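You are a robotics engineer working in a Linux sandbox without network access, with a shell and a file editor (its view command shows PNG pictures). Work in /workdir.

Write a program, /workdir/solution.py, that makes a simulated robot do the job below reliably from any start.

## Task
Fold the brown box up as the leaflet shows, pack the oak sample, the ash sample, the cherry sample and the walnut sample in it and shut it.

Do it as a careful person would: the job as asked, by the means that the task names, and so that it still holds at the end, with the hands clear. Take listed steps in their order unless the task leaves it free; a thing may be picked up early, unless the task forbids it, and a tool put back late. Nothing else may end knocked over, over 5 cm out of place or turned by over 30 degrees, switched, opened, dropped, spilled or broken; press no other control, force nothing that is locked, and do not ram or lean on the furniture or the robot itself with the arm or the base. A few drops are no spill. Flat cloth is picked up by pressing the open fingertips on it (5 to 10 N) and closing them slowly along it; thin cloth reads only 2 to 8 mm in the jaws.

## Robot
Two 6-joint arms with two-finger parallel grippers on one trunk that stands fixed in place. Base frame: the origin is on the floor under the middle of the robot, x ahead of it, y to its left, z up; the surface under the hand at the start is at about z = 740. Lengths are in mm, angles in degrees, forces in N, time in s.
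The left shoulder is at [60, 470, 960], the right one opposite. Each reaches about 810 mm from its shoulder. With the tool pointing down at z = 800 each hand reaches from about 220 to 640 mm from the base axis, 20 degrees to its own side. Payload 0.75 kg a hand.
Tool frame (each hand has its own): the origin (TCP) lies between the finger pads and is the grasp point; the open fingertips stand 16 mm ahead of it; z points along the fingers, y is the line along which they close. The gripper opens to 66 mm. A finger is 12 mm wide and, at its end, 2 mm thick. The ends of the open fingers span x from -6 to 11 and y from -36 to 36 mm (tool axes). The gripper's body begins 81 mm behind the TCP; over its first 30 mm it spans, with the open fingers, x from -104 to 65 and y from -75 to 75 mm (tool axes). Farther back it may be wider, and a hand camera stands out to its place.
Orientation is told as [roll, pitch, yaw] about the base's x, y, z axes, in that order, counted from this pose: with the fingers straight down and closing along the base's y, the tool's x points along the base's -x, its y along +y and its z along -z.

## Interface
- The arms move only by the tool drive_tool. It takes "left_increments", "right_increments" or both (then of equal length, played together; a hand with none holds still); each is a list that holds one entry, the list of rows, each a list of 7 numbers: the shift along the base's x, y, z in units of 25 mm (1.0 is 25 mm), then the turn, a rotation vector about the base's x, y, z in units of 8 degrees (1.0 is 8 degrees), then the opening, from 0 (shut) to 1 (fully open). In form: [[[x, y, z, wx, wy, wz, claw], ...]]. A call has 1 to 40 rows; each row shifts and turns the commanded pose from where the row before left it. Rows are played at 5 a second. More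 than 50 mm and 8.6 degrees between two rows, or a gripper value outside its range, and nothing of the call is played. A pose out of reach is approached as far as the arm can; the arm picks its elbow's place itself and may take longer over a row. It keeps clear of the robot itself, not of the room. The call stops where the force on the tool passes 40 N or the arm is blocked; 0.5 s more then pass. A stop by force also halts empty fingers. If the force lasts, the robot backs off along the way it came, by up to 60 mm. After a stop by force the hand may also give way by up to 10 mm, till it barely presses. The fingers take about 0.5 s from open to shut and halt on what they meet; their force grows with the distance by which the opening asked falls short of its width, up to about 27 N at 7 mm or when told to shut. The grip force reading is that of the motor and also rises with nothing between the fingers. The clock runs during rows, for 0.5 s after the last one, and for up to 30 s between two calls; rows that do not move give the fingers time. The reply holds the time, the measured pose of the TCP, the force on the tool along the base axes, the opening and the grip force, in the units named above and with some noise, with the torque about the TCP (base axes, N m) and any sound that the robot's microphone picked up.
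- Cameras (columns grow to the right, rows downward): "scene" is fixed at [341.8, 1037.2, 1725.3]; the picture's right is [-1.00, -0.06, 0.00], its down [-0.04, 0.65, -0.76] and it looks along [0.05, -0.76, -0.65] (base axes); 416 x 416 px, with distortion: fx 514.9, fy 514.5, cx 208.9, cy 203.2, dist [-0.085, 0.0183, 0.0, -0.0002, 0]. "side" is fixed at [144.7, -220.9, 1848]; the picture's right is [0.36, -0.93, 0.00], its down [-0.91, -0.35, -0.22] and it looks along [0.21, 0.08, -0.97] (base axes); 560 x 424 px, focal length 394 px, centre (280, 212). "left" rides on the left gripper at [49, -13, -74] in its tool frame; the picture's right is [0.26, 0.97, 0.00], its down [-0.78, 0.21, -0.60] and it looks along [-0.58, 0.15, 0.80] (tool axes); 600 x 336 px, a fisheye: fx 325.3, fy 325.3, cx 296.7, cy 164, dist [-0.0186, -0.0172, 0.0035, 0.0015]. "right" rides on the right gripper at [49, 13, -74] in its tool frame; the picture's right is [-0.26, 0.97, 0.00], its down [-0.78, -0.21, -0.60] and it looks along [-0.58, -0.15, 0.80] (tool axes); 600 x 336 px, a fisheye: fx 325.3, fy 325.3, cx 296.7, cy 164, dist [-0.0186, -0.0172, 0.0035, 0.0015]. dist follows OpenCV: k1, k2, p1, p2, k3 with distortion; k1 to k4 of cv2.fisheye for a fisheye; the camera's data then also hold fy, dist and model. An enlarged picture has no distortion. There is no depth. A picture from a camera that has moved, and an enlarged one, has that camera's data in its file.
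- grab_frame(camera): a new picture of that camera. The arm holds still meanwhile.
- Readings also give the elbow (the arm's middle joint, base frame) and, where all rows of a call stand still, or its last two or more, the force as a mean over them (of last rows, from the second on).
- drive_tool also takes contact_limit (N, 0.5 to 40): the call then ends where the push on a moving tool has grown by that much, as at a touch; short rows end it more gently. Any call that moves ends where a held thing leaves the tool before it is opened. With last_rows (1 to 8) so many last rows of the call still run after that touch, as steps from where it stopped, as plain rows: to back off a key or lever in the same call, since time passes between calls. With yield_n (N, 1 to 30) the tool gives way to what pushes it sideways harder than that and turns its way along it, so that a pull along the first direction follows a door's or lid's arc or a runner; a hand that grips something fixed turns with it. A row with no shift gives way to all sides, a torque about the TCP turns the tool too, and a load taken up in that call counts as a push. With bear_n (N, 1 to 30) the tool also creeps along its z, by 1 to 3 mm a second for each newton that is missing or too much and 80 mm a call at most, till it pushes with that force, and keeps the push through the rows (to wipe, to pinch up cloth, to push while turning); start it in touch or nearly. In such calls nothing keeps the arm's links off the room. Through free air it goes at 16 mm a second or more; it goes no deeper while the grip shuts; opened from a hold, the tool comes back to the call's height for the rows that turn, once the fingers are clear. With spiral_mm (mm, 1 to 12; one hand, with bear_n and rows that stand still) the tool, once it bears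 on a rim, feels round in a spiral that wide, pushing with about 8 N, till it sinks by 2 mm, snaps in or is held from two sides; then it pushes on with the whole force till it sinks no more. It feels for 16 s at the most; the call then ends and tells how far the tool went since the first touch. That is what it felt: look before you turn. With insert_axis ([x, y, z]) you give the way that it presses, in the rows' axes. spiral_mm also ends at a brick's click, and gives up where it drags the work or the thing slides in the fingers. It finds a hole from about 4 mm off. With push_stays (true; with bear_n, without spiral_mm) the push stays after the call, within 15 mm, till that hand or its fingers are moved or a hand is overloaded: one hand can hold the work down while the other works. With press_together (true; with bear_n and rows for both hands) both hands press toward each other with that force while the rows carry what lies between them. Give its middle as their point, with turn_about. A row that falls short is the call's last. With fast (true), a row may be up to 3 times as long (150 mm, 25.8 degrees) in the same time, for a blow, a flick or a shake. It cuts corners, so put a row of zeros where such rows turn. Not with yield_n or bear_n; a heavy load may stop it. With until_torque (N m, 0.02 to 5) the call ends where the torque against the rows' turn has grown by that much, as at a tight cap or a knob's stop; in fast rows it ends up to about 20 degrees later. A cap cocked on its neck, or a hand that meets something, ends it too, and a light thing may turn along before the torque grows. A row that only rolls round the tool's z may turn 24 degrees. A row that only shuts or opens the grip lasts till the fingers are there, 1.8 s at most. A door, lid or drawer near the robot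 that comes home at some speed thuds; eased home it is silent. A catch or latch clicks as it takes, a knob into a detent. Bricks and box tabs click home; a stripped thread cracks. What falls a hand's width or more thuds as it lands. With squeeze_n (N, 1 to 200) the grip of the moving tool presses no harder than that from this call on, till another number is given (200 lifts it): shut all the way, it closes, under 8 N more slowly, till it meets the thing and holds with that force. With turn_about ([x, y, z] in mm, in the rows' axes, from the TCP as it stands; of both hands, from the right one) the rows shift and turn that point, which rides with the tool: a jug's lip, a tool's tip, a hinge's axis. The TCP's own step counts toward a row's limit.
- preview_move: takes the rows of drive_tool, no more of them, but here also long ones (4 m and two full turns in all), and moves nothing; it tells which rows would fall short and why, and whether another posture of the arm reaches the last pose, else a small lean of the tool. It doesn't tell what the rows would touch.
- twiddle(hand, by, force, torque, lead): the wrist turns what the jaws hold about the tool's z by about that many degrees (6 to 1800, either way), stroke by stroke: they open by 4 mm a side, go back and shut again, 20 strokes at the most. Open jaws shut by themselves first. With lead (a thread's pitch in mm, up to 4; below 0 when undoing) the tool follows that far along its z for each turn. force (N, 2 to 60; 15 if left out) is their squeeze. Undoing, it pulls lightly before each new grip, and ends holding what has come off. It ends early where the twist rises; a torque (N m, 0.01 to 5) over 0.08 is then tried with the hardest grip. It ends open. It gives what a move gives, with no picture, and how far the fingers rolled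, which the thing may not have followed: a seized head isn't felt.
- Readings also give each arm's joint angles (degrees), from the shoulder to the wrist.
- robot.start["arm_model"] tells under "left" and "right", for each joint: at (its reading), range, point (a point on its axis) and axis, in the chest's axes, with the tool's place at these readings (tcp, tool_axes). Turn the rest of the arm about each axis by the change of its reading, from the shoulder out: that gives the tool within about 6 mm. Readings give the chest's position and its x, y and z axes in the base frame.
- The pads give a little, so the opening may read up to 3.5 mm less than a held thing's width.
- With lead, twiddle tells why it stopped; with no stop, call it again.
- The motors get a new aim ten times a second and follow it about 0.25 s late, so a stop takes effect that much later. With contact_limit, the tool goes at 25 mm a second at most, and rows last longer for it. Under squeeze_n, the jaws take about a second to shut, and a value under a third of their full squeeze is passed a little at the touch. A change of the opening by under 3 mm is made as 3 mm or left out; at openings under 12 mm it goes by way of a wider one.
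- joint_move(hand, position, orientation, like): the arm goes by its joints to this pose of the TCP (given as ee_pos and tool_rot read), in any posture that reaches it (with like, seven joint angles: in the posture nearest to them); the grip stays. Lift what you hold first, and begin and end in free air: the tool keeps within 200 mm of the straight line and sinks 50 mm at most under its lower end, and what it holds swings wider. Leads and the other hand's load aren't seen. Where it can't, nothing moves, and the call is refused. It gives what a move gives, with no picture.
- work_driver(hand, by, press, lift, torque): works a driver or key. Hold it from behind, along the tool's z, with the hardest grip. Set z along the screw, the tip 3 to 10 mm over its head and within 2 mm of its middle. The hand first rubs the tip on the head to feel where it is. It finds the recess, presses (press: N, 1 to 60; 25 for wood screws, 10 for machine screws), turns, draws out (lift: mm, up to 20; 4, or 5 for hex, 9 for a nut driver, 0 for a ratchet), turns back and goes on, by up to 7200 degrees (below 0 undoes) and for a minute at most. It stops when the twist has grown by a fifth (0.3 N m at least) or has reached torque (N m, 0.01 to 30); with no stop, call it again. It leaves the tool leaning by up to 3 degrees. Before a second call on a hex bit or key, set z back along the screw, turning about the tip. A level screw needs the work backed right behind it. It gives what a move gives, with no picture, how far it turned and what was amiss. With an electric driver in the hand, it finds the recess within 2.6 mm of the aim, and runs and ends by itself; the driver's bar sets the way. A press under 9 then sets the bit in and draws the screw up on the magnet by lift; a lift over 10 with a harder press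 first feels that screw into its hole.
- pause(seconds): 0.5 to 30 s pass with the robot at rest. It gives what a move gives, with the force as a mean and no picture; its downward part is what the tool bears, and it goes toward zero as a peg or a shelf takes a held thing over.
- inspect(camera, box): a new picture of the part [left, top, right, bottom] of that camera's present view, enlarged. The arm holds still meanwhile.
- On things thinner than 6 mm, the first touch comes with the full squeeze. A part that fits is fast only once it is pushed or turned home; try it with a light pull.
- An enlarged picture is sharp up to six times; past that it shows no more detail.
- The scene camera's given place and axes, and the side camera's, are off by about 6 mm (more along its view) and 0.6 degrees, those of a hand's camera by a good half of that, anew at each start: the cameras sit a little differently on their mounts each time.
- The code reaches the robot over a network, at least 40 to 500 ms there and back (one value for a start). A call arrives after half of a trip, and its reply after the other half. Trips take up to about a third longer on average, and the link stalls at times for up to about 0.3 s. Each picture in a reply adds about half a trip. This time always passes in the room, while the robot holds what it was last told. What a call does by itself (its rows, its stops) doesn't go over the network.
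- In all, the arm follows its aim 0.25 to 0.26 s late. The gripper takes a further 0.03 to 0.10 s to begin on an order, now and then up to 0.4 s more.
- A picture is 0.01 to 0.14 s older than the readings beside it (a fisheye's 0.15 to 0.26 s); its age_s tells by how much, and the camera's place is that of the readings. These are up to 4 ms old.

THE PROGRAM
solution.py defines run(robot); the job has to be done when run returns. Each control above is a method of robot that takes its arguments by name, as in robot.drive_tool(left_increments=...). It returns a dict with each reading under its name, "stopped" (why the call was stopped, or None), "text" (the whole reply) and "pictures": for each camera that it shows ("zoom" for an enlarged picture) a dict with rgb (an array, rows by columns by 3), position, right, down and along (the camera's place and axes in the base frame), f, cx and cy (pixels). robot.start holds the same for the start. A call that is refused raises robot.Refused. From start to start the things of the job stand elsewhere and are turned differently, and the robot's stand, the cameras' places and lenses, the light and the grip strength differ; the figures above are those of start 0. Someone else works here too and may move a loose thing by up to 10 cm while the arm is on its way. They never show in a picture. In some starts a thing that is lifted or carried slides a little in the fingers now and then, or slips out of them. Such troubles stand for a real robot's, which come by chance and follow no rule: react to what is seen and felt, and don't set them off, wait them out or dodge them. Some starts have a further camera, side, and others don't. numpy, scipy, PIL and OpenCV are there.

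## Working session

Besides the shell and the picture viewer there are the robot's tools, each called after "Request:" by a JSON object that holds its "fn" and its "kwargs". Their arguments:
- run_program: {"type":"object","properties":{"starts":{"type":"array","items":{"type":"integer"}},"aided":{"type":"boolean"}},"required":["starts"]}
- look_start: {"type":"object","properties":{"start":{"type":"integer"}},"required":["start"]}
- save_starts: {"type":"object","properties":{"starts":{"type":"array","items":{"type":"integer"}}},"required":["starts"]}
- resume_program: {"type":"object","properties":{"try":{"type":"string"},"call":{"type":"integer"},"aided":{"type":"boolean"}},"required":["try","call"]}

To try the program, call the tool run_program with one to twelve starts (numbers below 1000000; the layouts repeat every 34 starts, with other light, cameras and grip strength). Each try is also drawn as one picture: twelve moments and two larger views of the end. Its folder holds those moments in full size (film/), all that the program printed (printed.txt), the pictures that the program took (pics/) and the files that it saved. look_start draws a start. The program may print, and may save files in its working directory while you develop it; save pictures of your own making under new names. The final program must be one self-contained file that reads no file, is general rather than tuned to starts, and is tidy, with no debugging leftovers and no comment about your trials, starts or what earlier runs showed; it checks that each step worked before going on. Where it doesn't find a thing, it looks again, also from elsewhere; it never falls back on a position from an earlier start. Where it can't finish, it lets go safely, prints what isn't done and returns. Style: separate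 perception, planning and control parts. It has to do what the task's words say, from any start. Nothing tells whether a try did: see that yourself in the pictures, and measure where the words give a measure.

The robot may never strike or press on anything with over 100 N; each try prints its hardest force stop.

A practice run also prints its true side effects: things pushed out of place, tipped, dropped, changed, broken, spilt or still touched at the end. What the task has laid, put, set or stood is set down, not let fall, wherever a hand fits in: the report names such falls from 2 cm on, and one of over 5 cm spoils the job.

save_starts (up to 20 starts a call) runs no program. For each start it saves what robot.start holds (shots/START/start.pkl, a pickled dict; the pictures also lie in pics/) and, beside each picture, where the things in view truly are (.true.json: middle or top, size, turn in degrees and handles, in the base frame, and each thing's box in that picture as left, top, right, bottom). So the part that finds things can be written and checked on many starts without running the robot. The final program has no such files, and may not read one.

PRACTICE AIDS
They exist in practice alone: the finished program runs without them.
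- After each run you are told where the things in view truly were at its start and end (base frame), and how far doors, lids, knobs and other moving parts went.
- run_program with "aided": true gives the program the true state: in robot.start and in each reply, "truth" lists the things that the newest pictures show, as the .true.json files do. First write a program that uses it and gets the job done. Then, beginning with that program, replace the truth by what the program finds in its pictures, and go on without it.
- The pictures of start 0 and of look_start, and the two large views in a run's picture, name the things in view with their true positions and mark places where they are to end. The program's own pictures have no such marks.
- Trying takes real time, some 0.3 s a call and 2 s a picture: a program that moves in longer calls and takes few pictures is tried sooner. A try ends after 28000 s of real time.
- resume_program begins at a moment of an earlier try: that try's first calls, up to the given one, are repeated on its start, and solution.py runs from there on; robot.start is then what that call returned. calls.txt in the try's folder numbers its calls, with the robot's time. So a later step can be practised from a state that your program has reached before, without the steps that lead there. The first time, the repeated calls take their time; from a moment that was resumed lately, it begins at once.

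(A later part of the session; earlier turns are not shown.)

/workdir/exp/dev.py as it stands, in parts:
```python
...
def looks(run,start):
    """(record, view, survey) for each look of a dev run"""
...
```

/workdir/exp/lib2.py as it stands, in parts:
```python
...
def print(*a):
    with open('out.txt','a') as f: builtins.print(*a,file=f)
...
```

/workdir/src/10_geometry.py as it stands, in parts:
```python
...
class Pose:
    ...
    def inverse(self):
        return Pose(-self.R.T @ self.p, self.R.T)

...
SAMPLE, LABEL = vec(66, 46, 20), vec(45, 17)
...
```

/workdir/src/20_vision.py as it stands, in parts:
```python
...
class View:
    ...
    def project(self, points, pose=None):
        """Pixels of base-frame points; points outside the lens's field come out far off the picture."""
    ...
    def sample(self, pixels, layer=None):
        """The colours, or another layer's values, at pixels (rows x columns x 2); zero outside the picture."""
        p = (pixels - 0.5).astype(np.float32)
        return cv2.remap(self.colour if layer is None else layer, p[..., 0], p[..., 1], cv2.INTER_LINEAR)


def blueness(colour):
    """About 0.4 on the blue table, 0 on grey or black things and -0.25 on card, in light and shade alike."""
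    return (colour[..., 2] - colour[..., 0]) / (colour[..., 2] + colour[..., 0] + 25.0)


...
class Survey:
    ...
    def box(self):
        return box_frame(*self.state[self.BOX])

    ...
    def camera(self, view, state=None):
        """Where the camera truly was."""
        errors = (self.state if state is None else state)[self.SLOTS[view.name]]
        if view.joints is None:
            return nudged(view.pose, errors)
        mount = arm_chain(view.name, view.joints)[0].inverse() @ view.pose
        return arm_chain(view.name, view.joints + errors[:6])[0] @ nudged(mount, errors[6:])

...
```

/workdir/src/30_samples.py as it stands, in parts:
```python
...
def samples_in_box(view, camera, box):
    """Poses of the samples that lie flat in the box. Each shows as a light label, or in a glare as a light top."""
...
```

```bash
cd /workdir && cat src/20_vision.py src/30_samples.py
```

```text
# ======================================================================================
# Perception
# ======================================================================================

class View:
    """A picture with its camera: pose has the picture's right, down and viewing direction as axes.

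    The layer card is 1 where card shows, -1 where the table does, and 0 elsewhere.
    """

    def __init__(self, picture, name, joints=None):
        self.name, self.joints = name, joints
        self.rgb = np.asarray(picture["rgb"])
        axes = np.column_stack([picture["right"], picture["down"], picture["along"]]).astype(float)
        u, _, vt = np.linalg.svd(axes)
        self.pose = Pose(picture["position"], u @ vt)
        self.focal = vec(picture["f"], picture.get("fy", picture["f"]))
        self.centre = vec(picture["cx"], picture["cy"])
        self.dist = picture.get("dist")
        self.fisheye = picture.get("model") == "fisheye"
        self.size = vec(self.rgb.shape[1], self.rgb.shape[0])
        self.colour = cv2.GaussianBlur(self.rgb.astype(np.float32), (0, 0), 0.7)
        self.card = card_like(self.colour).astype(np.float32) - table_like(self.colour)

    def project(self, points, pose=None):
        """Pixels of base-frame points; points outside the lens's field come out far off the picture."""
        pose = pose or self.pose
        c = (np.asarray(points, float) - pose.p) @ pose.R
        if self.fisheye:
            r = np.maximum(np.hypot(c[..., 0], c[..., 1]), 1e-9)
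            t = np.arctan2(r, c[..., 2])
            valid = t < 1.3
            bent = t * (1 + sum(k * t ** (2 * i + 2) for i, k in enumerate(self.dist)))
            n = c[..., :2] * (bent / r)[..., None]
        else:
            n = c[..., :2] / np.maximum(c[..., 2:], 1e-6)
            r2 = np.minimum((n * n).sum(-1), 4.0)
            valid = (c[..., 2] > 1) & (r2 < 1.2)
            if self.dist is not None:
                k1, k2, p1, p2, k3 = self.dist
                x, y = n[..., 0], n[..., 1]
                g = 1 + r2 * (k1 + r2 * (k2 + r2 * k3))
                n = np.stack([x * g + 2 * p1 * x * y + p2 * (r2 + 2 * x * x),
                              y * g + p1 * (r2 + 2 * y * y) + 2 * p2 * x * y], -1)
        return np.where(valid[..., None], n * self.focal + self.centre, -1e4)

    def contains(self, pixels, margin=1.0):
        return ((pixels >= margin) & (pixels <= self.size - margin)).all(-1)

    def sample(self, pixels, layer=None):
        """The colours, or another layer's values, at pixels (rows x columns x 2); zero outside the picture."""
        p = (pixels - 0.5).astype(np.float32)
        return cv2.remap(self.colour if layer is None else layer, p[..., 0], p[..., 1], cv2.INTER_LINEAR)


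def blueness(colour):
    """About 0.4 on the blue table, 0 on grey or black things and -0.25 on card, in light and shade alike."""
    return (colour[..., 2] - colour[..., 0]) / (colour[..., 2] + colour[..., 0] + 25.0)


def table_like(colour):
    blue = colour[..., 2]
    return (blueness(colour) > np.interp(blue, (40, 100, 170, 250), (0.33, 0.24, 0.14, 0.06))) & (blue > 40)


def card_like(colour):
    return (blueness(colour) < -0.07) & (colour[..., 0] > 50)


def wood_like(colour):
    """True for card, too, and for the white labels."""
    return ~table_like(colour) & (colour[..., 0] > np.where(blueness(colour) < -0.1, 28, 110))


def table_grid(step, low=(100, -760), high=(900, 760), z=TABLE_Z):
    xs, ys = np.meshgrid(np.arange(low[0], high[0], step), np.arange(low[1], high[1], step), indexing="ij")
    return np.stack([xs, ys, np.full(xs.shape, float(z))], -1)


def find_blank(views, step=5.0):
    """Rough pose of the flat blank: its shape is matched to a top view made of all pictures."""
    grid = table_grid(step, (-300, -1000), (1100, 1000), TABLE_Z + CARD)
    card = sum(view.sample(view.project(grid), view.card) for view in views)
    half = int(400 / step)
    best = (-np.inf, None)
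    for yaw in range(0, 360, 3):
        shape = np.zeros((2 * half + 1, 2 * half + 1), np.uint8)
        for _, _, _, outline in PANELS.values():
            points = np.array(outline) @ turn(Z, yaw)[:2, :2].T / step + half
            cv2.fillPoly(shape, [np.round(points[:, ::-1] * 16).astype(np.int32)], 1, shift=4)
        rim = (cv2.dilate(shape, np.ones((9, 9))) - shape).astype(np.float32)
        score = cv2.matchTemplate(card, shape.astype(np.float32) - rim, cv2.TM_CCORR)
        _, top, _, (column, row) = cv2.minMaxLoc(score)
        if top > best[0]:
            best = (top, box_frame(*grid[row + half, column + half, :2], yaw))
    return best[1]


def _rim(outline, spacing=4.0):
    """Points round a panel on both its faces, and the way that its edge runs at each."""
    points, runs = [], []
    for a, b in zip(outline, np.roll(outline, -1, 0)):
        count = max(1, int(np.linalg.norm(b - a) / spacing))
        points += [a + (b - a) * i / count for i in range(count)]
        runs += [unit(b - a) * (i > 0) for i in range(count)]
    points, runs = np.array(points), np.column_stack([runs, np.zeros(len(runs))])
    return np.array([np.column_stack([points, np.full(len(points), z)]) for z in (0, CARD)]), np.array([runs, runs])


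RIMS = {name: _rim(np.array(panel[3], float)) for name, panel in PANELS.items()}


def silhouette(view, camera, angles, scale=1, names=PANELS):
    """Mask of these panels of the box in a picture; the camera's pose is given in the box's frame."""
    mask = np.zeros((view.size[::-1] * scale).astype(int), np.uint8)
    poses = panel_poses(angles)
    for name in names:
        pixels = view.project(poses[name] @ RIMS[name][0], camera)
        pixels = pixels[:, (pixels[..., 0] > -1e3).all(0)]
        if pixels.shape[1] > 2:
            pixels = np.round((np.clip(pixels, -3e3, 3e3) * scale - 0.5) * 8).astype(np.int32)
            for face in (pixels[0], pixels[1], (pixels[0] + pixels[1]) // 2):
                cv2.fillPoly(mask, [np.ascontiguousarray(face)], 1, shift=3)
    return mask


def edge_offsets(view, pixels, normals, reach, inside=card_like):
    """How far along its normal each pixel is from a step from a thing to the table, and where there is a clear one."""
    steps = np.arange(-reach - 4, reach + 4.01, 0.5)
    colour = view.sample(pixels[:, None] + steps[None, :, None] * normals[:, None])
    contrast = colour[..., 2] - colour[..., 0]
    inner, outer = slice(0, -12), slice(12, None)
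    fits = inside(colour)[:, inner] & table_like(colour)[:, outer]
    rise = np.where(fits, contrast[:, 8:-4] - contrast[:, 4:-8], -1.0)
    rise = rise * np.exp(-0.5 * (steps[6:-6] / (1.2 * reach)) ** 2)
    index = rise.argmax(1)
    rows = np.arange(len(pixels))
    window = contrast[rows[:, None], index[:, None] + np.arange(13)]
    slope = np.maximum(np.diff(window, axis=1), 0) ** 2 + 1e-6
    offset = steps[index] + 0.25 + 0.5 * (slope @ np.arange(12)) / slope.sum(1)
    return offset, (rise[rows, index] > 4) & view.contains(pixels + offset[:, None] * normals, 4)


def outline_points(view, camera, angles):
    """Points of the box that lie on its outline in a picture, with pixels and outward normals."""
    poses = panel_poses(angles)
    points = np.vstack([(poses[name] @ RIMS[name][0]).reshape(-1, 3) for name in PANELS])
    runs = np.vstack([RIMS[name][1].reshape(-1, 3) @ poses[name].R.T for name in PANELS])
    pixels = view.project(points, camera)
    along = view.project(points + runs, camera) - pixels
    length = np.linalg.norm(along, axis=1)
    keep = view.contains(pixels, 8) & (length > 0.05) & (length < 20)
    points, pixels = points[keep], pixels[keep]
    across = along[keep][:, ::-1] * vec(1, -1) / length[keep, None]
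    mask = silhouette(view, camera, angles, 3)

    def covered(distance):
        columns, rows = ((pixels + distance * across) * 3).astype(int).T
        return mask[rows, columns] > 0

    ahead = ~covered(0.6) & ~covered(4) & covered(-4)
    behind = ~covered(-0.6) & ~covered(-4) & covered(4)
    across[behind] *= -1
    return points[ahead | behind], pixels[ahead | behind], across[ahead | behind]


def softened(residuals, scale):
    """Residuals whose squares add up to a loss that grows only slowly for outliers."""
    return np.sign(residuals) * np.sqrt(np.log1p((residuals / scale) ** 2))


# With a larger share of table in the box's place, the box is not where it is thought to be.
ASKEW = 0.08


class Survey:
    """A Kalman filter over the joints' reading errors, the cameras' mounting errors and the box's place."""

    SLOTS = {"left": slice(0, 12), "right": slice(12, 24), "scene": slice(24, 30), "side": slice(30, 36)}
    BOX = slice(36, 39)
    PICTURE_NOISE = np.diag(vec(0.6, 0.6, 0.6, 0.12, 0.12, 0.12) ** 2)

    def __init__(self):
        self.angles = {}
        self.forget()

    def forget(self):
        arm = [0.8, 0.8, 0.8, 2.0, 2.0, 2.0] + [2.5] * 3 + [0.35] * 3
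        fixed = [7.0] * 3 + [0.7] * 3
        self.state = np.zeros(39)
        self.spread = np.diag(np.square(arm * 2 + fixed * 2 + [0.0] * 3))

    @property
    def box(self):
        return box_frame(*self.state[self.BOX])

    def offsets(self, hand):
        return self.state[self.SLOTS[hand]][:6]

    def unsettle(self, mm, degrees, box=None):
        """The box may have moved by about so much, from where it was or from a new guess."""
        if box is not None:
            self.state[self.BOX] = (*box.p[:2], box.yaw)
        self.spread[self.BOX, self.BOX] += np.diag(vec(mm, mm, degrees) ** 2)

    def camera(self, view, state=None):
        """Where the camera truly was."""
        errors = (self.state if state is None else state)[self.SLOTS[view.name]]
        if view.joints is None:
            return nudged(view.pose, errors)
        mount = arm_chain(view.name, view.joints)[0].inverse() @ view.pose
        return arm_chain(view.name, view.joints + errors[:6])[0] @ nudged(mount, errors[6:])

    def camera_in_box(self, view, state=None):
        state = self.state if state is None else state
        return box_frame(*state[self.BOX]).inverse() @ self.camera(view, state)

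    def absorb(self, view):
        """Fits the box's outline to a picture and learns from it. Tells whether it fitted."""
        guess = self.camera_in_box(view)
        moved = [self.camera_in_box(view, self.state + 0.01 * e) for e in np.eye(len(self.state))]
        slope = np.array([np.r_[m.p - guess.p, turn_between(guess.R, m.R)] for m in moved]).T / 0.01
        expected = slope @ self.spread @ slope.T + self.PICTURE_NOISE
        root = np.linalg.cholesky(expected)
        x = np.zeros(6)
        for reach in (36, 24, 16, 10, 6, 4, 3):
            points, pixels, normals = outline_points(view, nudged(guess, root @ x), self.angles)
            if len(points) < 25:
                return False
            offset, clear = edge_offsets(view, pixels, normals, reach)
            if clear.sum() < 25:
                return False
            points, normals, found = points[clear], normals[clear], (pixels + offset[:, None] * normals)[clear]

            def misfit(x):
                gaps = ((view.project(points, nudged(guess, root @ x)) - found) * normals).sum(1)
                return np.r_[0.5 * softened(gaps, max(0.7, reach / 5)), x]

            fit = least_squares(misfit, x, max_nfev=20)
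            x = fit.x
        self.quality = (clear.sum(), len(clear), np.median(np.abs(fit.fun[:-6])) * 1.4, np.linalg.norm(x))
        if np.median(np.abs(fit.fun[:-6])) > 0.4 or np.linalg.norm(x) > 7:
            return False
        gain = self.spread @ slope.T @ np.linalg.inv(expected)
        self.state = self.state + gain @ root @ x
        self.spread = self.spread - gain @ (expected - root @ np.linalg.inv(fit.jac.T @ fit.jac) @ root.T) @ gain.T
        return True

    def missing(self, view):
        """The share of the box, as far as a picture should show it, in whose place there is table."""
        mask = cv2.erode(silhouette(view, self.camera_in_box(view), self.angles), np.ones((5, 5)))
        seen = view.card[mask > 0]
        return (seen < 0).sum() / (np.abs(seen).sum() + 300)

    def seek(self, views):
        """The pose near the last one in which the box, folded as it is, covers the most card and the least table."""
        poses = panel_poses(self.angles)
        points = np.vstack([poses[name] @ (0.8 * rim[1, ::6] + 0.2 * rim[1].mean(0)) for name, (rim, _) in RIMS.items()])
        shifts = table_grid(10, (-120, -120), (121, 121), 0).reshape(-1, 1, 3)
        frames = [box_frame(*self.box.p[:2], self.box.yaw + spin) for spin in range(-32, 33, 4)]
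        scores = np.array([sum(view.sample(view.project(frame @ points + shifts, self.camera(view)), view.card).sum(1)
                               for view in views) for frame in frames])
        frame, shift = np.unravel_index(scores.argmax(), scores.shape)
        return frames[frame].shifted(shifts[shift, 0])

    def fitting(self, views, shapes):
        """Those of these sets of crease angles with which the box, but for its floppy ears, fits the pictures."""
        outline = partial(silhouette, names=[name for name in PANELS if "ear" not in name])
        scores = np.array([sum(view.card[outline(view, self.camera_in_box(view), {**self.angles, **shape}) > 0].sum()
                               for view in views) for shape in shapes])
        self.scores = scores
        return [shape for shape, score in zip(shapes, scores) if score > scores.max() - 100]

    def crease_angle(self, view, name, top=112):
        """The highest angle of a crease that fits the box's outline in a picture."""
        return self.fitting([view], [{name: angle} for angle in range(0, top + 1, 2)])[-1][name]

    def ear_angle(self, view, name):
        """An ear is seen against card: this is the angle at which its rim lies on the strongest edges."""
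        camera, points, runs = self.camera_in_box(view), RIMS[name][0].mean(0), RIMS[name][1][0]
        free = (np.abs(points[:, 1]) > FLOOR_Y + 15) & runs.any(1)

        def strength(angle):
            pose = panel_poses({**self.angles, name: angle})[name]
            pixels = view.project(pose @ points[free], camera)
            along = view.project(pose @ (points + runs)[free], camera) - pixels
            across = along[:, ::-1] * vec(1, -1) / (np.linalg.norm(along, axis=1, keepdims=True) + 1e-6)
            colour = view.sample(pixels[:, None] + np.arange(-6, 7, 3)[:, None] * across[:, None])
            steps = np.abs(np.diff(np.log(colour + 10), axis=1)).max(2).sum(1)
            lit = colour.max(2).min(1) > 22
            return np.minimum(steps[lit], 0.8).sum() / (lit.sum() + 6)

        return max(range(-45, 124, 3), key=strength)


class Chart:
    """A top view of the table made of several pictures: where it is bare, and where wood lies on it."""

    STEP, CORNER = 4.0, vec(100, -760)
    GROUND = table_grid(STEP, CORNER)

    def __init__(self, views, survey):
        self.bare = np.zeros(self.GROUND.shape[:2], bool)
        wood, table = np.zeros((2, *self.bare.shape), np.float32)
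        self.colour = np.zeros(self.GROUND.shape, np.float32)
        for view in views:
            camera = survey.camera(view)
            self.bare |= table_like(view.sample(view.project(self.GROUND, camera)))
            points = self.GROUND + 0.7 * SAMPLE[2] * Z
            pixels = view.project(points, camera)
            colour = view.sample(pixels)
            box = silhouette(view, survey.camera_in_box(view), survey.angles)
            hidden = cv2.remap(cv2.dilate(box, np.ones((5, 5))), *np.float32(pixels.transpose(2, 0, 1)), cv2.INTER_NEAREST)
            steep = camera.p[2] - points[..., 2] > 0.4 * np.linalg.norm(camera.p - points, axis=2)
            woody = wood_like(colour) & steep & (hidden == 0)
            wood += woody
            table += table_like(colour) & steep
            self.colour += colour * woody[..., None]
        self.colour /= np.maximum(wood, 1)[..., None]
        self.woody = (wood - table) / (wood + table + 0.1)

    def cells(self, points):
        """Row and column of base-frame points."""
        cells = np.round((np.asarray(points)[..., :2] - self.CORNER) / self.STEP).astype(int)
        return tuple(np.moveaxis(np.clip(cells, 0, np.array(self.bare.shape) - 1), -1, 0))

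    def covered(self, outlines):
        """Mask of the cells under these convex outlines."""
        mask = np.zeros(self.bare.shape, np.uint8)
        for outline in outlines:
            cv2.fillConvexPoly(mask, cv2.convexHull(np.column_stack(self.cells(outline)[::-1]).astype(np.int32)), 1)
        return mask > 0

    def room(self, mask):
        """How far each cell is from the nearest one of a mask."""
        return cv2.distanceTransform((~mask).astype(np.uint8), cv2.DIST_L2, 5) * self.STEP

    def blocks(self, least=0.62):
        """Rough poses of sample-sized pieces of wood with table round them, the clearest first."""
        offsets = np.stack(np.mgrid[-16:17, -16:17], -1) * self.STEP
        yaws, scores = range(0, 180, 10), []
        for yaw in yaws:
            beyond = (np.abs(offsets @ turn(Z, yaw)[:2, :2]) - SAMPLE[:2] / 2).max(-1)
            inside, around = beyond < -1, (beyond > 7) & (beyond < 19)
            scores.append(cv2.filter2D(self.woody, -1, (inside / inside.sum() - around / around.sum()) / 2))
        best, which = np.max(scores, 0), np.argmax(scores, 0)
        found = []
        while best.max() > least:
            cell = np.unravel_index(best.argmax(), best.shape)
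            found.append(on_table(*self.GROUND[cell][:2], yaws[which[cell]]))
            best[np.linalg.norm(self.GROUND - self.GROUND[cell], axis=2) < SAMPLE[1]] = 0
        return found

    def named(self, poses):
        """Tells four samples apart: cherry and walnut are the red ones, walnut darker; oak is yellower than ash."""
        def tint(pose):
            return np.median(self.colour[self.cells(pose @ (SAMPLE_CORNERS * 0.7))], axis=0) + 1

        poses = sorted(poses, key=lambda pose: tint(pose)[0] / tint(pose)[1])
        oak, ash = sorted(poses[:2], key=lambda pose: tint(pose)[2] / tint(pose)[1])
        walnut, cherry = sorted(poses[2:], key=lambda pose: tint(pose)[0])
        return {"oak": oak, "ash": ash, "cherry": cherry, "walnut": walnut}


def fit_sample(view, camera, guess):
    """The pose of a sample from its outline against the table, or None if that does not fit."""
    x = vec(*guess.p[:2], guess.yaw)
    shares = np.linspace(0.1, 0.9, 14)[:, None, None]
    for reach in (14, 8, 5, 3):
        corners = view.project(on_table(*x) @ SAMPLE_CORNERS, camera)
        starts = cv2.convexHull(np.float32(corners), returnPoints=False)[:, 0]
        ends = np.roll(starts, -1)
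        points = (SAMPLE_CORNERS[starts] * (1 - shares) + SAMPLE_CORNERS[ends] * shares).reshape(-1, 3)
        normals = np.tile([unit(side[::-1] * (1, -1)) for side in corners[ends] - corners[starts]], (len(shares), 1))
        pixels = view.project(on_table(*x) @ points, camera)
        offset, clear = edge_offsets(view, pixels, normals, reach, lambda colour: ~table_like(colour))
        if clear.mean() < 0.45:
            return None

        def gaps(x):
            return (((view.project(on_table(*x) @ points, camera) - pixels) * normals).sum(1) - offset)[clear]

        x = least_squares(gaps, x, loss="cauchy", f_scale=reach / 3, max_nfev=20).x
    return on_table(*x) if np.median(np.abs(gaps(x))) < 2 else None


def samples_in_box(view, camera, box):
    """Poses of the samples that lie flat in the box. Each shows as a light label, or in a glare as a light top."""
    grid = box @ table_grid(1, (-FLOOR_X, -FLOOR_Y), (FLOOR_X, FLOOR_Y), CARD + SAMPLE[2])
    blue, found = view.sample(view.project(grid, camera))[..., 2], []
    for level in range(250, 50, -6):
        for contour in cv2.findContours(np.uint8(blue > level), cv2.RETR_EXTERNAL, cv2.CHAIN_APPROX_NONE)[0]:
            (column, row), sides, angle = cv2.minAreaRect(contour)
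            middle = grid[round(row), round(column)] - SAMPLE[2] * Z
            if (any(np.abs(np.sort(sides)[::-1] + 1 - size).max() < 3.5 for size in (LABEL, SAMPLE[:2]))
                    and cv2.contourArea(contour) > 0.75 * np.prod(sides)
                    and all(np.linalg.norm(middle - pose.p) > 30 for pose in found)):
                along = box.R @ turn(Z, -angle - 90 * (sides[0] < sides[1])) @ Y
                found.append(Pose(middle, np.column_stack([along, np.cross(Z, along), Z])))
    return found
```

```bash
cd /workdir && sed -n 300,323p src/60_job.py; sed -n 1,175p src/40_planning.py; cat exp/mk2.py; cat exp/inbox.py
```

```text
        self.travel(arm, grip.copy(opening=40, shift=45 * Z))
        self.move(arm, grip.copy(opening=40), grip, squeeze_n=200)
        rig.play({arm: [grip.placed(frame) for frame in frames]}, rest=2)
        rig.grip(arm, 40)
        rig.lift(arm, 45)

    def lay_out(self, slack=0):
        """Brings the box to the working place, aiming beyond that as far as it has been seen to lag."""
        last, gain = None, 1.0
        for tries in range(slack, slack + 8):
            self.scout.find_box()
            box = self.survey.box
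            place = working_place(box)
            if np.linalg.norm(box.p - place.p) < 8 + tries and abs(wrap(box.yaw - place.yaw)) < 2.5 + tries / 4:
                self.laid_out = True
                return
            way = vec(*(place.p - box.p)[:2], 3 * wrap(place.yaw - box.yaw))
            if last is not None:
                gain = np.clip(gain / max(1 - way @ last / (last @ last), 0.3), 1, 1 + 50 / np.linalg.norm(way))
            last = way
            frames = [between(box, place, gain * t) for t in (0, *eased(2.1 + gain * distance(box, place) / 13))]
            (self.tow if self.angles.get("front", 0) > 80 else self.drag)(frames)
            self.survey.unsettle(10, 3, place)
        raise Trouble("the box does not come to its place")


# ======================================================================================
# Planning
# ======================================================================================

class Aim:
    """A tool pose with the opening, and a push (base axes, N) that a point of the tool is to exert."""

    def __init__(self, tool, opening, push=(0, 0, 0), at=(0, 0, TIP)):
        self.tool, self.opening = tool, float(opening)
        self.push, self.at = np.array(push, float), np.array(at, float)

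    def copy(self, opening=None, push=None, shift=(0, 0, 0)):
        return Aim(self.tool.shifted(shift), self.opening if opening is None else opening,
                   self.push if push is None else push, self.at)

    def placed(self, frame):
        """The same aim in the base frame. In a mirrored frame the two fingers change places."""
        tool, swap = frame @ self.tool, vec(1, np.sign(np.linalg.det(frame.R)), 1)
        return Aim(Pose(tool.p, tool.R * swap), self.opening, frame.R @ self.push, self.at * swap)

    def toward(self, other, t):
        tool = nudged(self.tool, t * np.r_[other.tool.p - self.tool.p, turn_between(self.tool.R, other.tool.R)])
        return Aim(tool, *(a + t * (b - a) for a, b in
                           ((self.opening, other.opening), (self.push, other.push), (self.at, other.at))))


def distance(a, b):
    """How far two tool poses are apart, with a degree counted as a millimetre and a half."""
    return math.hypot(np.linalg.norm(a.p - b.p), 1.5 * np.linalg.norm(turn_between(a.R, b.R)))


def straight(start, aims, speed=1.0):
    """One aim for each row, along straight pieces, with a gentle start and end."""
    aims = [start, *aims]
    lengths = [max(np.linalg.norm(b.tool.p - a.tool.p) / 12, np.linalg.norm(turn_between(a.tool.R, b.tool.R)) / 4,
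                   abs(b.opening - a.opening) / 25, np.linalg.norm(b.push - a.push) / 7, 1e-3) / speed
               for a, b in zip(aims, aims[1:])]
    marks = np.r_[0, np.cumsum(lengths)]
    places = np.interp(eased(marks[-1]) * marks[-1], marks, np.arange(len(aims)))
    return [aims[i].toward(aims[i + 1], s - i) for s in places for i in [min(int(s), len(aims) - 2)]]


def eased(rows):
    """Shares of a way at the end of each row, for a way that takes so many rows at full speed."""
    steps = np.ones(math.ceil(rows) + (rows > 2))
    if rows > 2:
        steps[[0, -1]] = 0.5
    return np.cumsum(steps) / steps.sum()


# Outermost points of the gripper with its cameras, in the tool's frame.
HULL = np.array([(x, s * y, z) for s in (1, -1) for x, y, z in
                 [(6, 36, 17), (-6, 36, 17), (20, 76, -72), (-20, 76, -72), (20, 76, -100), (-20, 76, -100),
                  (65, 28, -66), (65, 28, -88), (-60, 25, -115), (-113, 25, -115), (-113, 25, -158)]], float)


def clearance(box, angles, start, end, least):
    """How high the fingertips have to go between two points, to pass over the box."""
    poses = panel_poses(angles)
    points = box @ np.vstack([poses[name] @ RIMS[name][0][1] for name in PANELS])
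    way = (end - start)[:2]
    shares = np.clip((points - start)[:, :2] @ way / (way @ way + 1), 0, 1)
    near = np.linalg.norm((points - start)[:, :2] - shares[:, None] * way, axis=1) < 110
    return max(least, points[near, 2].max(initial=0) - TABLE_Z + 30)


def within_reach(hand, tool, reach=592.0):
    """The pose drawn toward the shoulder, on its level, as far as the arm needs."""
    wrist = tool.p - HAND * tool.R[:, 2] - SHOULDER[hand]
    excess = np.linalg.norm(wrist[:2]) - math.sqrt(max(reach ** 2 - wrist[2] ** 2, 0.0))
    return tool.shifted(-max(excess, 0.0) * unit(wrist * vec(1, 1, 0)))


def detour(hand, start, end, height):
    """A way through free air: up, across by the joints and down."""
    def raised(aim):
        tool = aim.tool.shifted(Z * max(0.0, TABLE_Z + height - (aim.tool @ HULL)[:, 2].min()))
        return Aim(within_reach(hand, tool), aim.opening, at=aim.at)

    first, last = raised(start), raised(end)
    q0, q1 = arm_joints(hand, first.tool), arm_joints(hand, last.tool)
    across = [raised(Aim(arm_chain(hand, q0 + t * (q1 - q0))[0], first.opening + t * (last.opening - first.opening)))
              for t in np.linspace(0, 1, 13)[1:]]
    return straight(start, [first, *across, end], speed=1.8)


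def upright(camera_side):
    """Fingers straight down, with the hand's camera toward this side."""
    return np.column_stack([camera_side, np.cross(-Z, camera_side), -Z])


def leaning(R, toward, degrees):
    """The same hand with its upper end leant toward a level direction."""
    return turn(np.cross(Z, toward), degrees) @ R


def fingertip(point, R, opening=0.0, side=None, push=(0, 0, 0)):
    """The aim that puts the shut fingers' tip, or that of the open finger on this side, at a point."""
    at = vec(0, 0 if side is None else np.sign(R[:, 1] @ side) * opening / 2, TIP)
    return Aim(Pose(point - R @ at, R), opening, push, at)


def facing(hand, point, lean=0.0, tilt=0.0, spin=0.0):
    """The arm's easiest orientation at a point, leant toward its shoulder, tilted aside and spun about the fingers."""
    back = unit((SHOULDER[hand] - point) * vec(1, 1, 0))
    return turn(back, SENSE[hand] * tilt) @ leaning(turn(Z, SENSE[hand] * spin) @ upright(back), back, lean)


def comfortable(hand, tool):
    """Whether the arm takes this pose, and one above it, with room to spare.

    That is, in its joints, toward its own stand, and toward the far side of the table, where the leaflet leans.
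    """
    x, y, z = (tool @ HULL).T
    near = np.hypot(x - SHOULDER[hand][0], y - SHOULDER[hand][1]).min() < 90 or (x[z < 900] < 190).any()
    far = (x > np.where(np.abs(y) < 340, max(585, tool.p[0] + 25) + 0.3 * (z - TABLE_Z), np.inf))[2:].any()
    postures = [arm_joints(hand, tool.shifted(up * Z)) for up in (0, 100)]
    return not near and not far and all(
        q is not None and q[2] > 33 and q[4] > 14 and (np.abs(q - JOINT_RANGE.mean(1)) < np.ptp(JOINT_RANGE, axis=1) / 2 - 8).all()
        for q in postures)


def viewing(point, R, distance):
    """The aim from which the hand's camera sees a point between the open fingers, from this distance."""
    return Aim(Pose(point - R @ (vec(49, 0, -74) + distance * vec(-0.5, 0, 0.865)), R), OPENING)


def standing_by(hand):
    point = vec(400, -420 * SENSE[hand], TABLE_Z + 130)
    return fingertip(point, facing(hand, point), OPENING)


def between(start, end, t):
    return box_frame(*(start.p + t * (end.p - start.p))[:2], start.yaw + t * wrap(end.yaw - start.yaw))


def working_place(box):
    """Where the blank is folded: square to the robot, within reach of both hands."""
    return box_frame(397, -66, 2) if box.R[1, 1] > 0 else box_frame(397, 66, 178)


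def sliding_aims(hand, points, opening, press):
    """Aims that slide a thing along these points by pressing on it, or None if the arm cannot."""
    push = press * (0.35 * unit(points[-1] - points[0] + 1e-6 * X) - Z)

    def aim(point, lean):
        return fingertip(point, facing(hand, (points[0] + points[-1]) / 2, lean), opening, push=push)

    first, last = ([lean for lean in (0, 10, -10, 20, -20, 30, -30, 40, 45) if comfortable(hand, aim(point, lean).tool)]
                   for point in (points[0], points[-1]))
    leans = min(((a, b) for a in first for b in last if abs(a - b) <= 20), key=np.ptp, default=None)
    return leans and [aim(point, lean) for point, lean in zip(points, np.linspace(*leans, len(points)))]


def dragging_aims(hand, frames, ys):
    """Aims that drag the blank through these frames, by the first spot at these ys that stays over the table."""
    for spot in (vec(x, y, CARD) for y in ys for x in (0, 60, -60, 100, -100)):
        points = [frame @ spot for frame in frames]
        aims = points[0][0] > 275 and sliding_aims(hand, points, 0, 8)
        if aims:
            return aims
    raise Trouble(f"the {hand} hand cannot reach the blank")


def work_zone(start, end):
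    """What the blank sweeps on its way from one pose to another, and what the fingers need in front of it."""
    outlines = [np.insert(np.array(panel[3], float), 2, 0, axis=1) for panel in PANELS.values()]
    return ([between(start, end, t) @ outline for t in np.linspace(0, 1, 16) for outline in outlines]
            + [end @ [(-30, -230, 0), (30, -230, 0), (0, 0, 0)]])


GRIP_LEAN = 10.0

"""mk2.py [last] [RUN START[,START] INDEX]: dev build; with RUN: to be resumed before step INDEX"""
import sys,glob,os
state={}; last=int(sys.argv[1]) if len(sys.argv)>1 else 99
if len(sys.argv)>2:
  for st in sys.argv[3].split(','):
    d=glob.glob(f'/workdir/runs/{int(sys.argv[2]):03d}_start{st}')[0]
    L=[l for l in open(d+'/state.txt') if l.split()[1]==sys.argv[4]][-1].split()
    t=float(L[2]); state[t]=L[3]
    calls=[l.split() for l in open(d+'/calls.txt')]
    c=min((c for c in calls if c[0].isdigit()),key=lambda c:abs(float(c[1])-t+0.1))
    print('resume',d.split('/')[-1],c[:2],t)
open('/workdir/solution.py','w').write(''.join(open(f).read() for f in sorted(glob.glob('/workdir/src/*.py')))+f'STATE={state!r}\nLAST={last}\n'+open('/workdir/exp/lib2.py').read()+(open(os.environ['EXTRA']).read() if 'EXTRA' in os.environ else ''))
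exec(open('/workdir/exp/dev.py').read())
for run in sys.argv[1:]:
  for d in sorted(glob.glob(f'/workdir/runs/{int(run):03d}_*')):
    st=d.split('start')[1]; A=looks(run,st)
    L=[x for x in A if x[0]['tag'].startswith(('see_lid<shut','see_lid<raise')) and x[1].joints is not None]
    if not L: continue
    out=f'{run} {st}'
    for l,v,s in L[:2]:
        F=samples_in_box(v,s.camera(v),s.box); out+=f' | n={len(F)}'
        T=[t for t in l['truth'] or [] if t['name'].endswith('sample')]
        for p in F:
            if T:
                t=min(T,key=lambda t:np.linalg.norm(p.p[:2]-t['centre'][:2])); out+=f" {np.round(p.p[:2]-t['centre'][:2]).astype(int)}{wrap(2*(p.yaw-t['yaw']))/2:.0f}"
    if int(run)>=65:
        out+='\n    entry'
        for l,v,s in [x for x in A if x[0]['tag'].startswith('stow')][::3]:
            b=s.state[36:].copy(); m=s.missing(v); s.unsettle(3,1); ok=s.absorb(v); out+=f' {v.name[0]} {m:.3f} {ok} {s.quality[0]} {s.state[36:]-b}'
    print(out,flush=True)
```

```bash
cd /workdir && sed -n 175,245p src/40_planning.py; cat exp/lib2.py; cat exp/dev.py; cat sum.sh
```

```text
def gripping_aim(hand, sample, opening=OPENING):
    """The jaws across a sample, the hand leaning along it; None if the arm cannot take it where it lies."""
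    along = sample.R[:, 0] * np.sign(sample.R[:, 0] @ (SHOULDER[hand] - sample.p))
    for side in (along, -along):
        aim = fingertip(sample.p + 8 * Z, leaning(upright(side), side, GRIP_LEAN), opening)
        if comfortable(hand, aim.tool):
            return aim
    return None


def sample_view(hand, sample):
    """The aim from which to measure a sample: with the hand turned as for the grip, else as steep as the arm can."""
    middle, grip = sample.p + SAMPLE[2] / 2 * Z, gripping_aim(hand, sample)
    for R in ([grip.tool.R] if grip else []) + [facing(hand, middle, lean) for lean in (0, -15, -30, 10, 20, 30)]:
        for distance in (230, 290):
            aim = viewing(middle, R, distance)
            if comfortable(hand, aim.tool):
                return aim
    raise Trouble(f"the {hand} hand cannot look at {np.round(middle)}")


def parking_place(chart, hand, sample, taken):
    """The nearest place, away from the cells that are taken, where a sample is easy to get at."""
    ground = chart.GROUND
    reach = np.linalg.norm((ground - SHOULDER[hand])[..., :2], axis=2)
    room = np.minimum.reduce([chart.room(taken) - 75, reach - 360, 520 - reach, ground[..., 0] - 320, 520 - ground[..., 0]])
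    cost = np.linalg.norm(ground - sample.p, axis=2) + 30 * np.maximum(-room, 0)
    for point in ground.reshape(-1, 3)[np.argsort(cost, axis=None)[:600:3]]:
        place = Pose(point, facing(hand, point) @ TOOL_DOWN)
        if gripping_aim(hand, place):
            return place
    raise Trouble("there is no room on the table")


def slide_into_reach(chart, hand, sample, blocked):
    """Aims that slide a sample by the shortest free straight way to where it can be taken."""
    top = sample.p + SAMPLE[2] * Z
    outline = sample @ SAMPLE_CORNERS
    blocked = blocked & ~chart.covered([outline])
    for length in range(50, 300, 25):
        for way in (turn(Z, a) @ unit((SHOULDER[hand] - top) * vec(1, 1, 0)) for a in sorted(range(-180, 180, 15), key=abs)):
            if (all(gripping_aim(hand, sample.shifted(way * (length - short))) for short in (0, 30))
                    and not blocked[chart.covered([np.vstack([outline, outline + way * (length + 10)])])].any()):
                aims = sliding_aims(hand, [top + way * length * t for t in (0, *eased(length / 10))], 28, 8)
                if aims:
                    return aims
    raise Trouble("a sample lies out of reach")


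def pressing(spot, toward, lean, lift=0.0, press=0.0):
    """Both fingertips on the card at a spot, the hand leaning out of the other's way."""
    R = leaning(upright(Y), toward, lean)
    at = vec(5.5 * toward[1], 0, TIP)
    return Aim(Pose(spot + (CARD + lift) * Z - R @ at, R), 50.0, -press * Z, at)


def crease_moment(angle, length):
    """What it takes, in N mm, to fold a crease of this length to an angle."""
    return 0.8 * length * min(1.0, (angle + 5) / 20)


class Fold:
    """The aims, in the box's frame, that raise a flat panel and fold it over."""

    def __init__(self, name, crease, outward, width, length, R, inset=10.0, stiff_from=180.0):
        self.name, self.crease, self.outward, self.R = name, crease, outward, R
        self.width, self.length, self.inset, self.stiff_from = width, length, inset, stiff_from
        self.span = width + inset - 1


import builtins, signal, pickle, base64, traceback, sys, zlib, time
np.set_printoptions(precision=1, suppress=True, linewidth=200)
def _dog(*a): raise SystemExit('watchdog')
signal.signal(signal.SIGALRM,_dog); signal.alarm(3000)
def print(*a):
    with open('out.txt','a') as f: builtins.print(*a,file=f)
def _tag():
    f=sys._getframe(2); names=[]
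    while f:
        n=f.f_code.co_name
        if n not in ('move','travel','play','_logged','<listcomp>','<dictcomp>','run','<module>','shift','look_at') and 'self' in f.f_locals and type(f.f_locals['self']).__name__ in ('Rig','Folder','Packer','Scout','Job'): names.append(n)
        f=f.f_back
    return '<'.join(names[:2])
def angles(r,mirror=False):
    T=r.get('truth',[])
    return ' '.join(f"{''.join(w[0] for w in t['name'].split()[2:])}={t['now']:.0f}" for t in T if 'now' in t and abs(t['now'])>1)
def boxerr(rig,r):
    for t in r.get('truth',[]):
        if t['name']=='brown box':
            B=rig.survey.box; d=B.R.T@(np.array(t['centre'])-B.p); return f"B({d[0]:.0f},{d[1]:.0f},{wrap(t['yaw']-B.yaw):.0f}{'/t%s'%t['tilt'] if t.get('tilt') else ''})"
    return ''
def samples(r): return ' '.join(f"{t['name'][:3]}{[int(x) for x in t['centre']]}{t['yaw']:.0f}/{t.get('tilt')}" for t in r.get('truth',[]) if t['name'].endswith('sample') and 'goal' not in t['name'])
def _i(v): return '['+' '.join(f'{x:.0f}' for x in v)+']'
def st(rig,tag,*arms):
    B=rig.survey.box.inverse(); s=f"{rig.reply['clock']:.0f} {tag}"
    for a in arms: s+=f" {a.hand[0].upper()}{_i(B@(a.tool@a.aim.at))} e{_i(B.R@(a.tool@a.aim.at-a.aim.tool@a.aim.at))} F{_i(B.R@a.force)} w{a.width:.0f}"
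    print(s,angles(rig.reply),boxerr(rig,rig.reply),' '.join(l[:80] for l in rig.reply.get('text','').split('\n') if 'heard' in l.lower() or 'short' in l.lower()),samples(rig.reply) if any(k in tag for k in ('stow','take','slide','set_down','park')) else '')
_play,_drive,_look,_absorb=Rig.play,Rig.drive,Rig.look,Survey.absorb
def _logged(self,ways,*a,**k):
    try: _play(self,ways,*a,**k)
    finally: st(self,_tag(),*ways)
def _drove(self,rows,**k):
    _drive(self,rows,**k)
    with open('log.pkl','ab') as f: pickle.dump(({h:dict(order=a.order,goal=a.goal,heading=a.heading,joints=a.joints,push=a.aim.push,at=a.aim.at,moved=a in rows) for h,a in self.arms.items()},{a:v for a,v in self.reply.items() if a!='pictures'},self.survey.state),f)
    if self.reply['stopped'] or 'out of reach' in self.reply['text']: print('STOP',self.reply['stopped'],[l[:200] for l in self.reply['text'].split('\n') if 'reach' in l])
def _looked(self,camera):
    r=self.robot.grab_frame(camera=camera); v=View(r['pictures'][camera],camera,self.arms[camera].joints if camera in self.arms else None)
    with open('looks.pkl','ab') as f: pickle.dump(dict(tag=_tag(),name=camera,joints=v.joints,clock=self.reply['clock'],state=self.survey.state.copy(),spread=self.survey.spread.copy(),angles=dict(self.survey.angles),truth=r.get('truth'),position=v.pose.p),f)
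    global _last; _last=(self,r)
    return v
_last=None
def _absorbed(self,view,*a,**k):
    self.quality=(0,0,0,0); before=self.state[36:].copy(); ok=_absorb(self,view,*a,**k)
    print('  see',view.name,ok,np.array(self.quality),self.state[36:],self.state[36:]-before,boxerr(*_last) if _last else ''); return ok
_anchor=Arm.anchor
def _anchored(self,*a):
    before=self.order.copy(); _anchor(self,*a)
    with open('anchors.pkl','ab') as f: pickle.dump(dict(hand=self.hand,before=before,after=self.order,heading=self.heading,joints=self.joints,push=self.aim.push,force=self.force,tag=_tag(),by=sys._getframe(1).f_code.co_name),f)
Arm.anchor=_anchored
Rig.play,Rig.drive,Rig.look,Survey.absorb=_logged,_drove,_looked,_absorbed
def _wrap(cls,name,fmt):
    f=getattr(cls,name)
    def g(self,*a,**k):
        r=f(self,*a,**k); print('  '+name,fmt(self,r,*a),'|',angles(_last[1]) if _last and name!='missing' else ''); return r
    setattr(cls,name,g)
_wrap(Survey,'missing',lambda s,r,v:f'{v.name} {r:.3f}')
_wrap(Survey,'seek',lambda s,r,v:f'{_i(r.p[:2])} {r.yaw:.0f} was {s.state[36:]}')
_wrap(Survey,'ear_angle',lambda s,r,v,n:f'{n} {r}')
_wrap(Survey,'fitting',lambda s,r,v,sh:f"{[{k:round(x) for k,x in q.items()} for q in (r[0],r[-1])]}"+(f' margin {s.scores[0]-s.scores[1:].max():.0f}' if sh is FRONT_SHAPES else ''))
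def dump(job,index):
    rig,scout,packer=job.rig,job.scout,job.packer; c=scout.chart
    s=dict(index=index,survey=rig.survey.__dict__,samples={n:(p.p,p.R) for n,p in scout.samples.items()},scout={k:v for k,v in scout.__dict__.items() if k not in ('rig','survey','samples','chart')},bare=c and c.bare,
        packer={k:v for k,v in packer.__dict__.items() if k not in ('rig','survey','scout')},laid_out=job.folder.laid_out,clicks=rig.clicks,
        arms={h:dict(order=a.order,goal=a.goal,heading=a.heading,opening=a.opening,aim=(a.aim.tool.p,a.aim.tool.R,a.aim.opening,a.aim.push,a.aim.at)) for h,a in rig.arms.items()})
    rig.reply=rig.robot.pause(seconds=0.5)
    builtins.print('CMD',index,rig.reply['clock'],base64.b64encode(zlib.compress(pickle.dumps(s))).decode(),file=open('state.txt','a'))
def run(robot):
    t0=time.time(); first=0
    if STATE: robot.start=dict(robot.pause(seconds=0.5),pictures={})
    job=Job(robot); rig,scout,packer=job.rig,job.scout,job.packer
    if STATE:
        s=pickle.loads(zlib.decompress(base64.b64decode(STATE[min(STATE,key=lambda t:abs(t+0.8-robot.start['clock']))]))); rig.survey.__dict__.update(s['survey']); first=s['index']
        job.folder.angles=rig.survey.angles; job.folder.laid_out=s['laid_out']; rig.clicks=s['clicks']
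        for h,a in rig.arms.items():
            d=s['arms'][h]; p,R,*rest=d.pop('aim'); a.__dict__.update(d); a.aim=Aim(Pose(p,R),*rest)
        scout.__dict__.update(s['scout']); packer.__dict__.update(s['packer']); scout.samples={n:Pose(*v) for n,v in s['samples'].items()}
        scout.chart=Chart([],rig.survey); scout.chart.bare=s['bare']
    if 'hook' in globals(): hook(job)
    for index,(what,step) in enumerate(job.steps()):
        if not first<=index<=LAST: continue
        if index>first: dump(job,index)
        print(f'== {index} {what} real {time.time()-t0:.0f}',samples(rig.reply))
        try: ok=job.attempt(what,step)
        except Exception as e: ok=False; print(traceback.format_exc())
        if not ok: print('FAILED',index,what); break
        if index==0: print('offsets',scout.cameras,rig.survey.state[:6],rig.survey.state[12:18],{n:_i(p.p[:2]) for n,p in scout.samples.items()})
    r=robot.grab_frame(camera='scene')
    print(f"END real {time.time()-t0:.0f} clock {rig.reply['clock']:.0f}",angles(r),samples(r))
import sys,glob,json,pickle,os
for _f in sorted(glob.glob('/workdir/src/*.py')): exec(compile(open(_f).read(),_f,'exec'))
from PIL import Image
np.set_printoptions(precision=1, suppress=True, linewidth=200)
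def loadview(png,joints=None):
    c=json.load(open(png[:-4]+'.json')); c['rgb']=np.array(Image.open(png).convert('RGB')); return View(c,png.split('_')[-1][:-4],joints)
def truth(s):
    th={}
    for f in glob.glob(f'/workdir/shots/{s}/pics/*.true.json'):
        for t in json.load(open(f))['things']: th.setdefault(t['name'],t)
    return th
def truebox(th):
    if isinstance(th,list): th={t['name']:t for t in th}
    b=th['brown box']; A=[[0,0]];Bp=[b['centre'][:2]]
    ref={'lid':(0,228.2),'lid flap':(0,335.1),'inner wall':(0,-173),'front wall':(0,-116.7),'back wall':(0,116.7),'right side':(111.7,0),'left side':(-111.7,0),'right front ear':(111.6,-117.4),'left front ear':(-111.6,-117.4),'right back ear':(111.6,116.2),'left back ear':(-111.6,116.2),'right lid wing':(101.5,231.5),'left lid wing':(-101.5,231.5)}
    for n,p in ref.items():
        t=th.get('brown box '+n)
        if t and t['centre'][2]<743: A.append(p);Bp.append(t['centre'][:2])
    if len(A)<4: return on_table(*b['centre'][:2],b['yaw'])
    A=np.array(A,float);Bp=np.array(Bp); a=A-A.mean(0);c=Bp-Bp.mean(0)
    y=np.degrees(np.arctan2((a[:,0]*c[:,1]-a[:,1]*c[:,0]).sum(),(a*c).sum()))
    return on_table(*(Bp.mean(0)-turn(Z,y)[:2,:2]@A.mean(0)),y)
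def loadlog(f):
    out=[]
    with open(f,'rb') as fh:
        while True:
            try: out.append(pickle.load(fh))
            except EOFError: return out
def rundir(n): return glob.glob(f'/workdir/runs/{int(n):03d}_*')[0]
def looks(run,start):
    """(record, view, survey) for each look of a dev run"""
    d=f'/workdir/runs/{int(run):03d}_start{start}'; out=[]
    P=[(f,np.array(json.load(open(f))['position'])) for f in sorted(glob.glob(d+'/pics/*.json')) if '.true' not in f and '/000_' not in f]
    i=0
    for l in loadlog(d+'/looks.pkl'):
        while i<len(P) and not (P[i][0].endswith(l['name']+'.json') and np.linalg.norm(P[i][1]-l['position'])<0.3): i+=1
        if i==len(P): break
        s=Survey(); s.state,s.spread,s.angles=l['state'],l['spread'],l['angles']; l['png']=P[i][0][:-5]+'.png'
        out.append((l,loadview(l['png'],l['joints']),s)); i+=1
    return out
# sum.sh RUN: step summary of all starts of a run
date +%H:%M; for d in /workdir/runs/$(printf %03d $1)_*; do echo "$(basename $d): $(grep -c . $d/out.txt) lines; last step: $(grep '^==' $d/out.txt | tail -1 | cut -c1-50)"; grep "FAILED\|^END\|^STOP\|^While\|seek\|Error" $d/out.txt | cut -c1-250; done
```

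```bash
cd /workdir && grep -n "SAMPLE =\|LABEL\|SAMPLE_CORNERS =" src/10_geometry.py; cat exp/ed.py; cat > /tmp/t.py <<'E'
exec(open('/workdir/exp/dev.py').read())
A=looks(59,732)
L=[x for x in A if x[0]['tag'].startswith(('see_lid<shut','see_lid<raise')) and x[1].joints is not None]
for l,v,s in L[:2]:
    cam=s.camera(v)
    for p in samples_in_box(v,cam,s.box):
        px=v.project((p.p+SAMPLE[2]*Z)[None,None],cam); c=v.sample(px)
        print(l['tag'],s.box.inverse()@p.p,c,'%.2f'%blueness(c)[0,0])
E
timeout 200 python3 /tmp/t.py; grep -h " settle<hold\| hold<" runs/065_*/out.txt | grep -o "e\[[^]]*\]" | tr -d 'e[]' | awk '{d=sqrt($1*$1+$2*$2+$3*$3); print int(d)}' | sort -n | uniq -c | tr '\n' ';'
```

```text
84:SAMPLE, LABEL = vec(66, 46, 20), vec(45, 17)
85:SAMPLE_CORNERS = SAMPLE * np.array([(x, y, z) for z in (0, 1) for x, y in ((.5, .5), (-.5, .5), (-.5, -.5), (.5, -.5))])
def sub(f,a,b,n=1):
    s=open(f).read(); assert s.count(a)>=1,(f,a)
    if n==1: assert s.count(a)==1,(f,a,s.count(a))
    open(f,'w').write(s.replace(a,b))
G,V,S,P,C,J=[f'/workdir/src/{n}.py' for n in ('10_geometry','20_vision','30_samples','40_planning','50_control','60_job')]
see_lid<raise_back [ 5.5 84.4  3. ] [[[175.8 142.1  95.9]]] -0.27
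see_lid<shut [-33.5 -30.6   3. ] [[[207.6 201.8 195.7]]] -0.03
see_lid<shut [29.5 44.4  3. ] [[[133.3 128.8 124.8]]] -0.03
see_lid<shut [-33.5  48.4   3. ] [[[228.1 223.6 217.9]]] -0.02
see_lid<shut [ 31.5 -31.6   3. ] [[[147.6 142.9 137.4]]] -0.03
      4 0;     47 1;     49 2;     27 3;     16 4;      7 5;      1 6;
```

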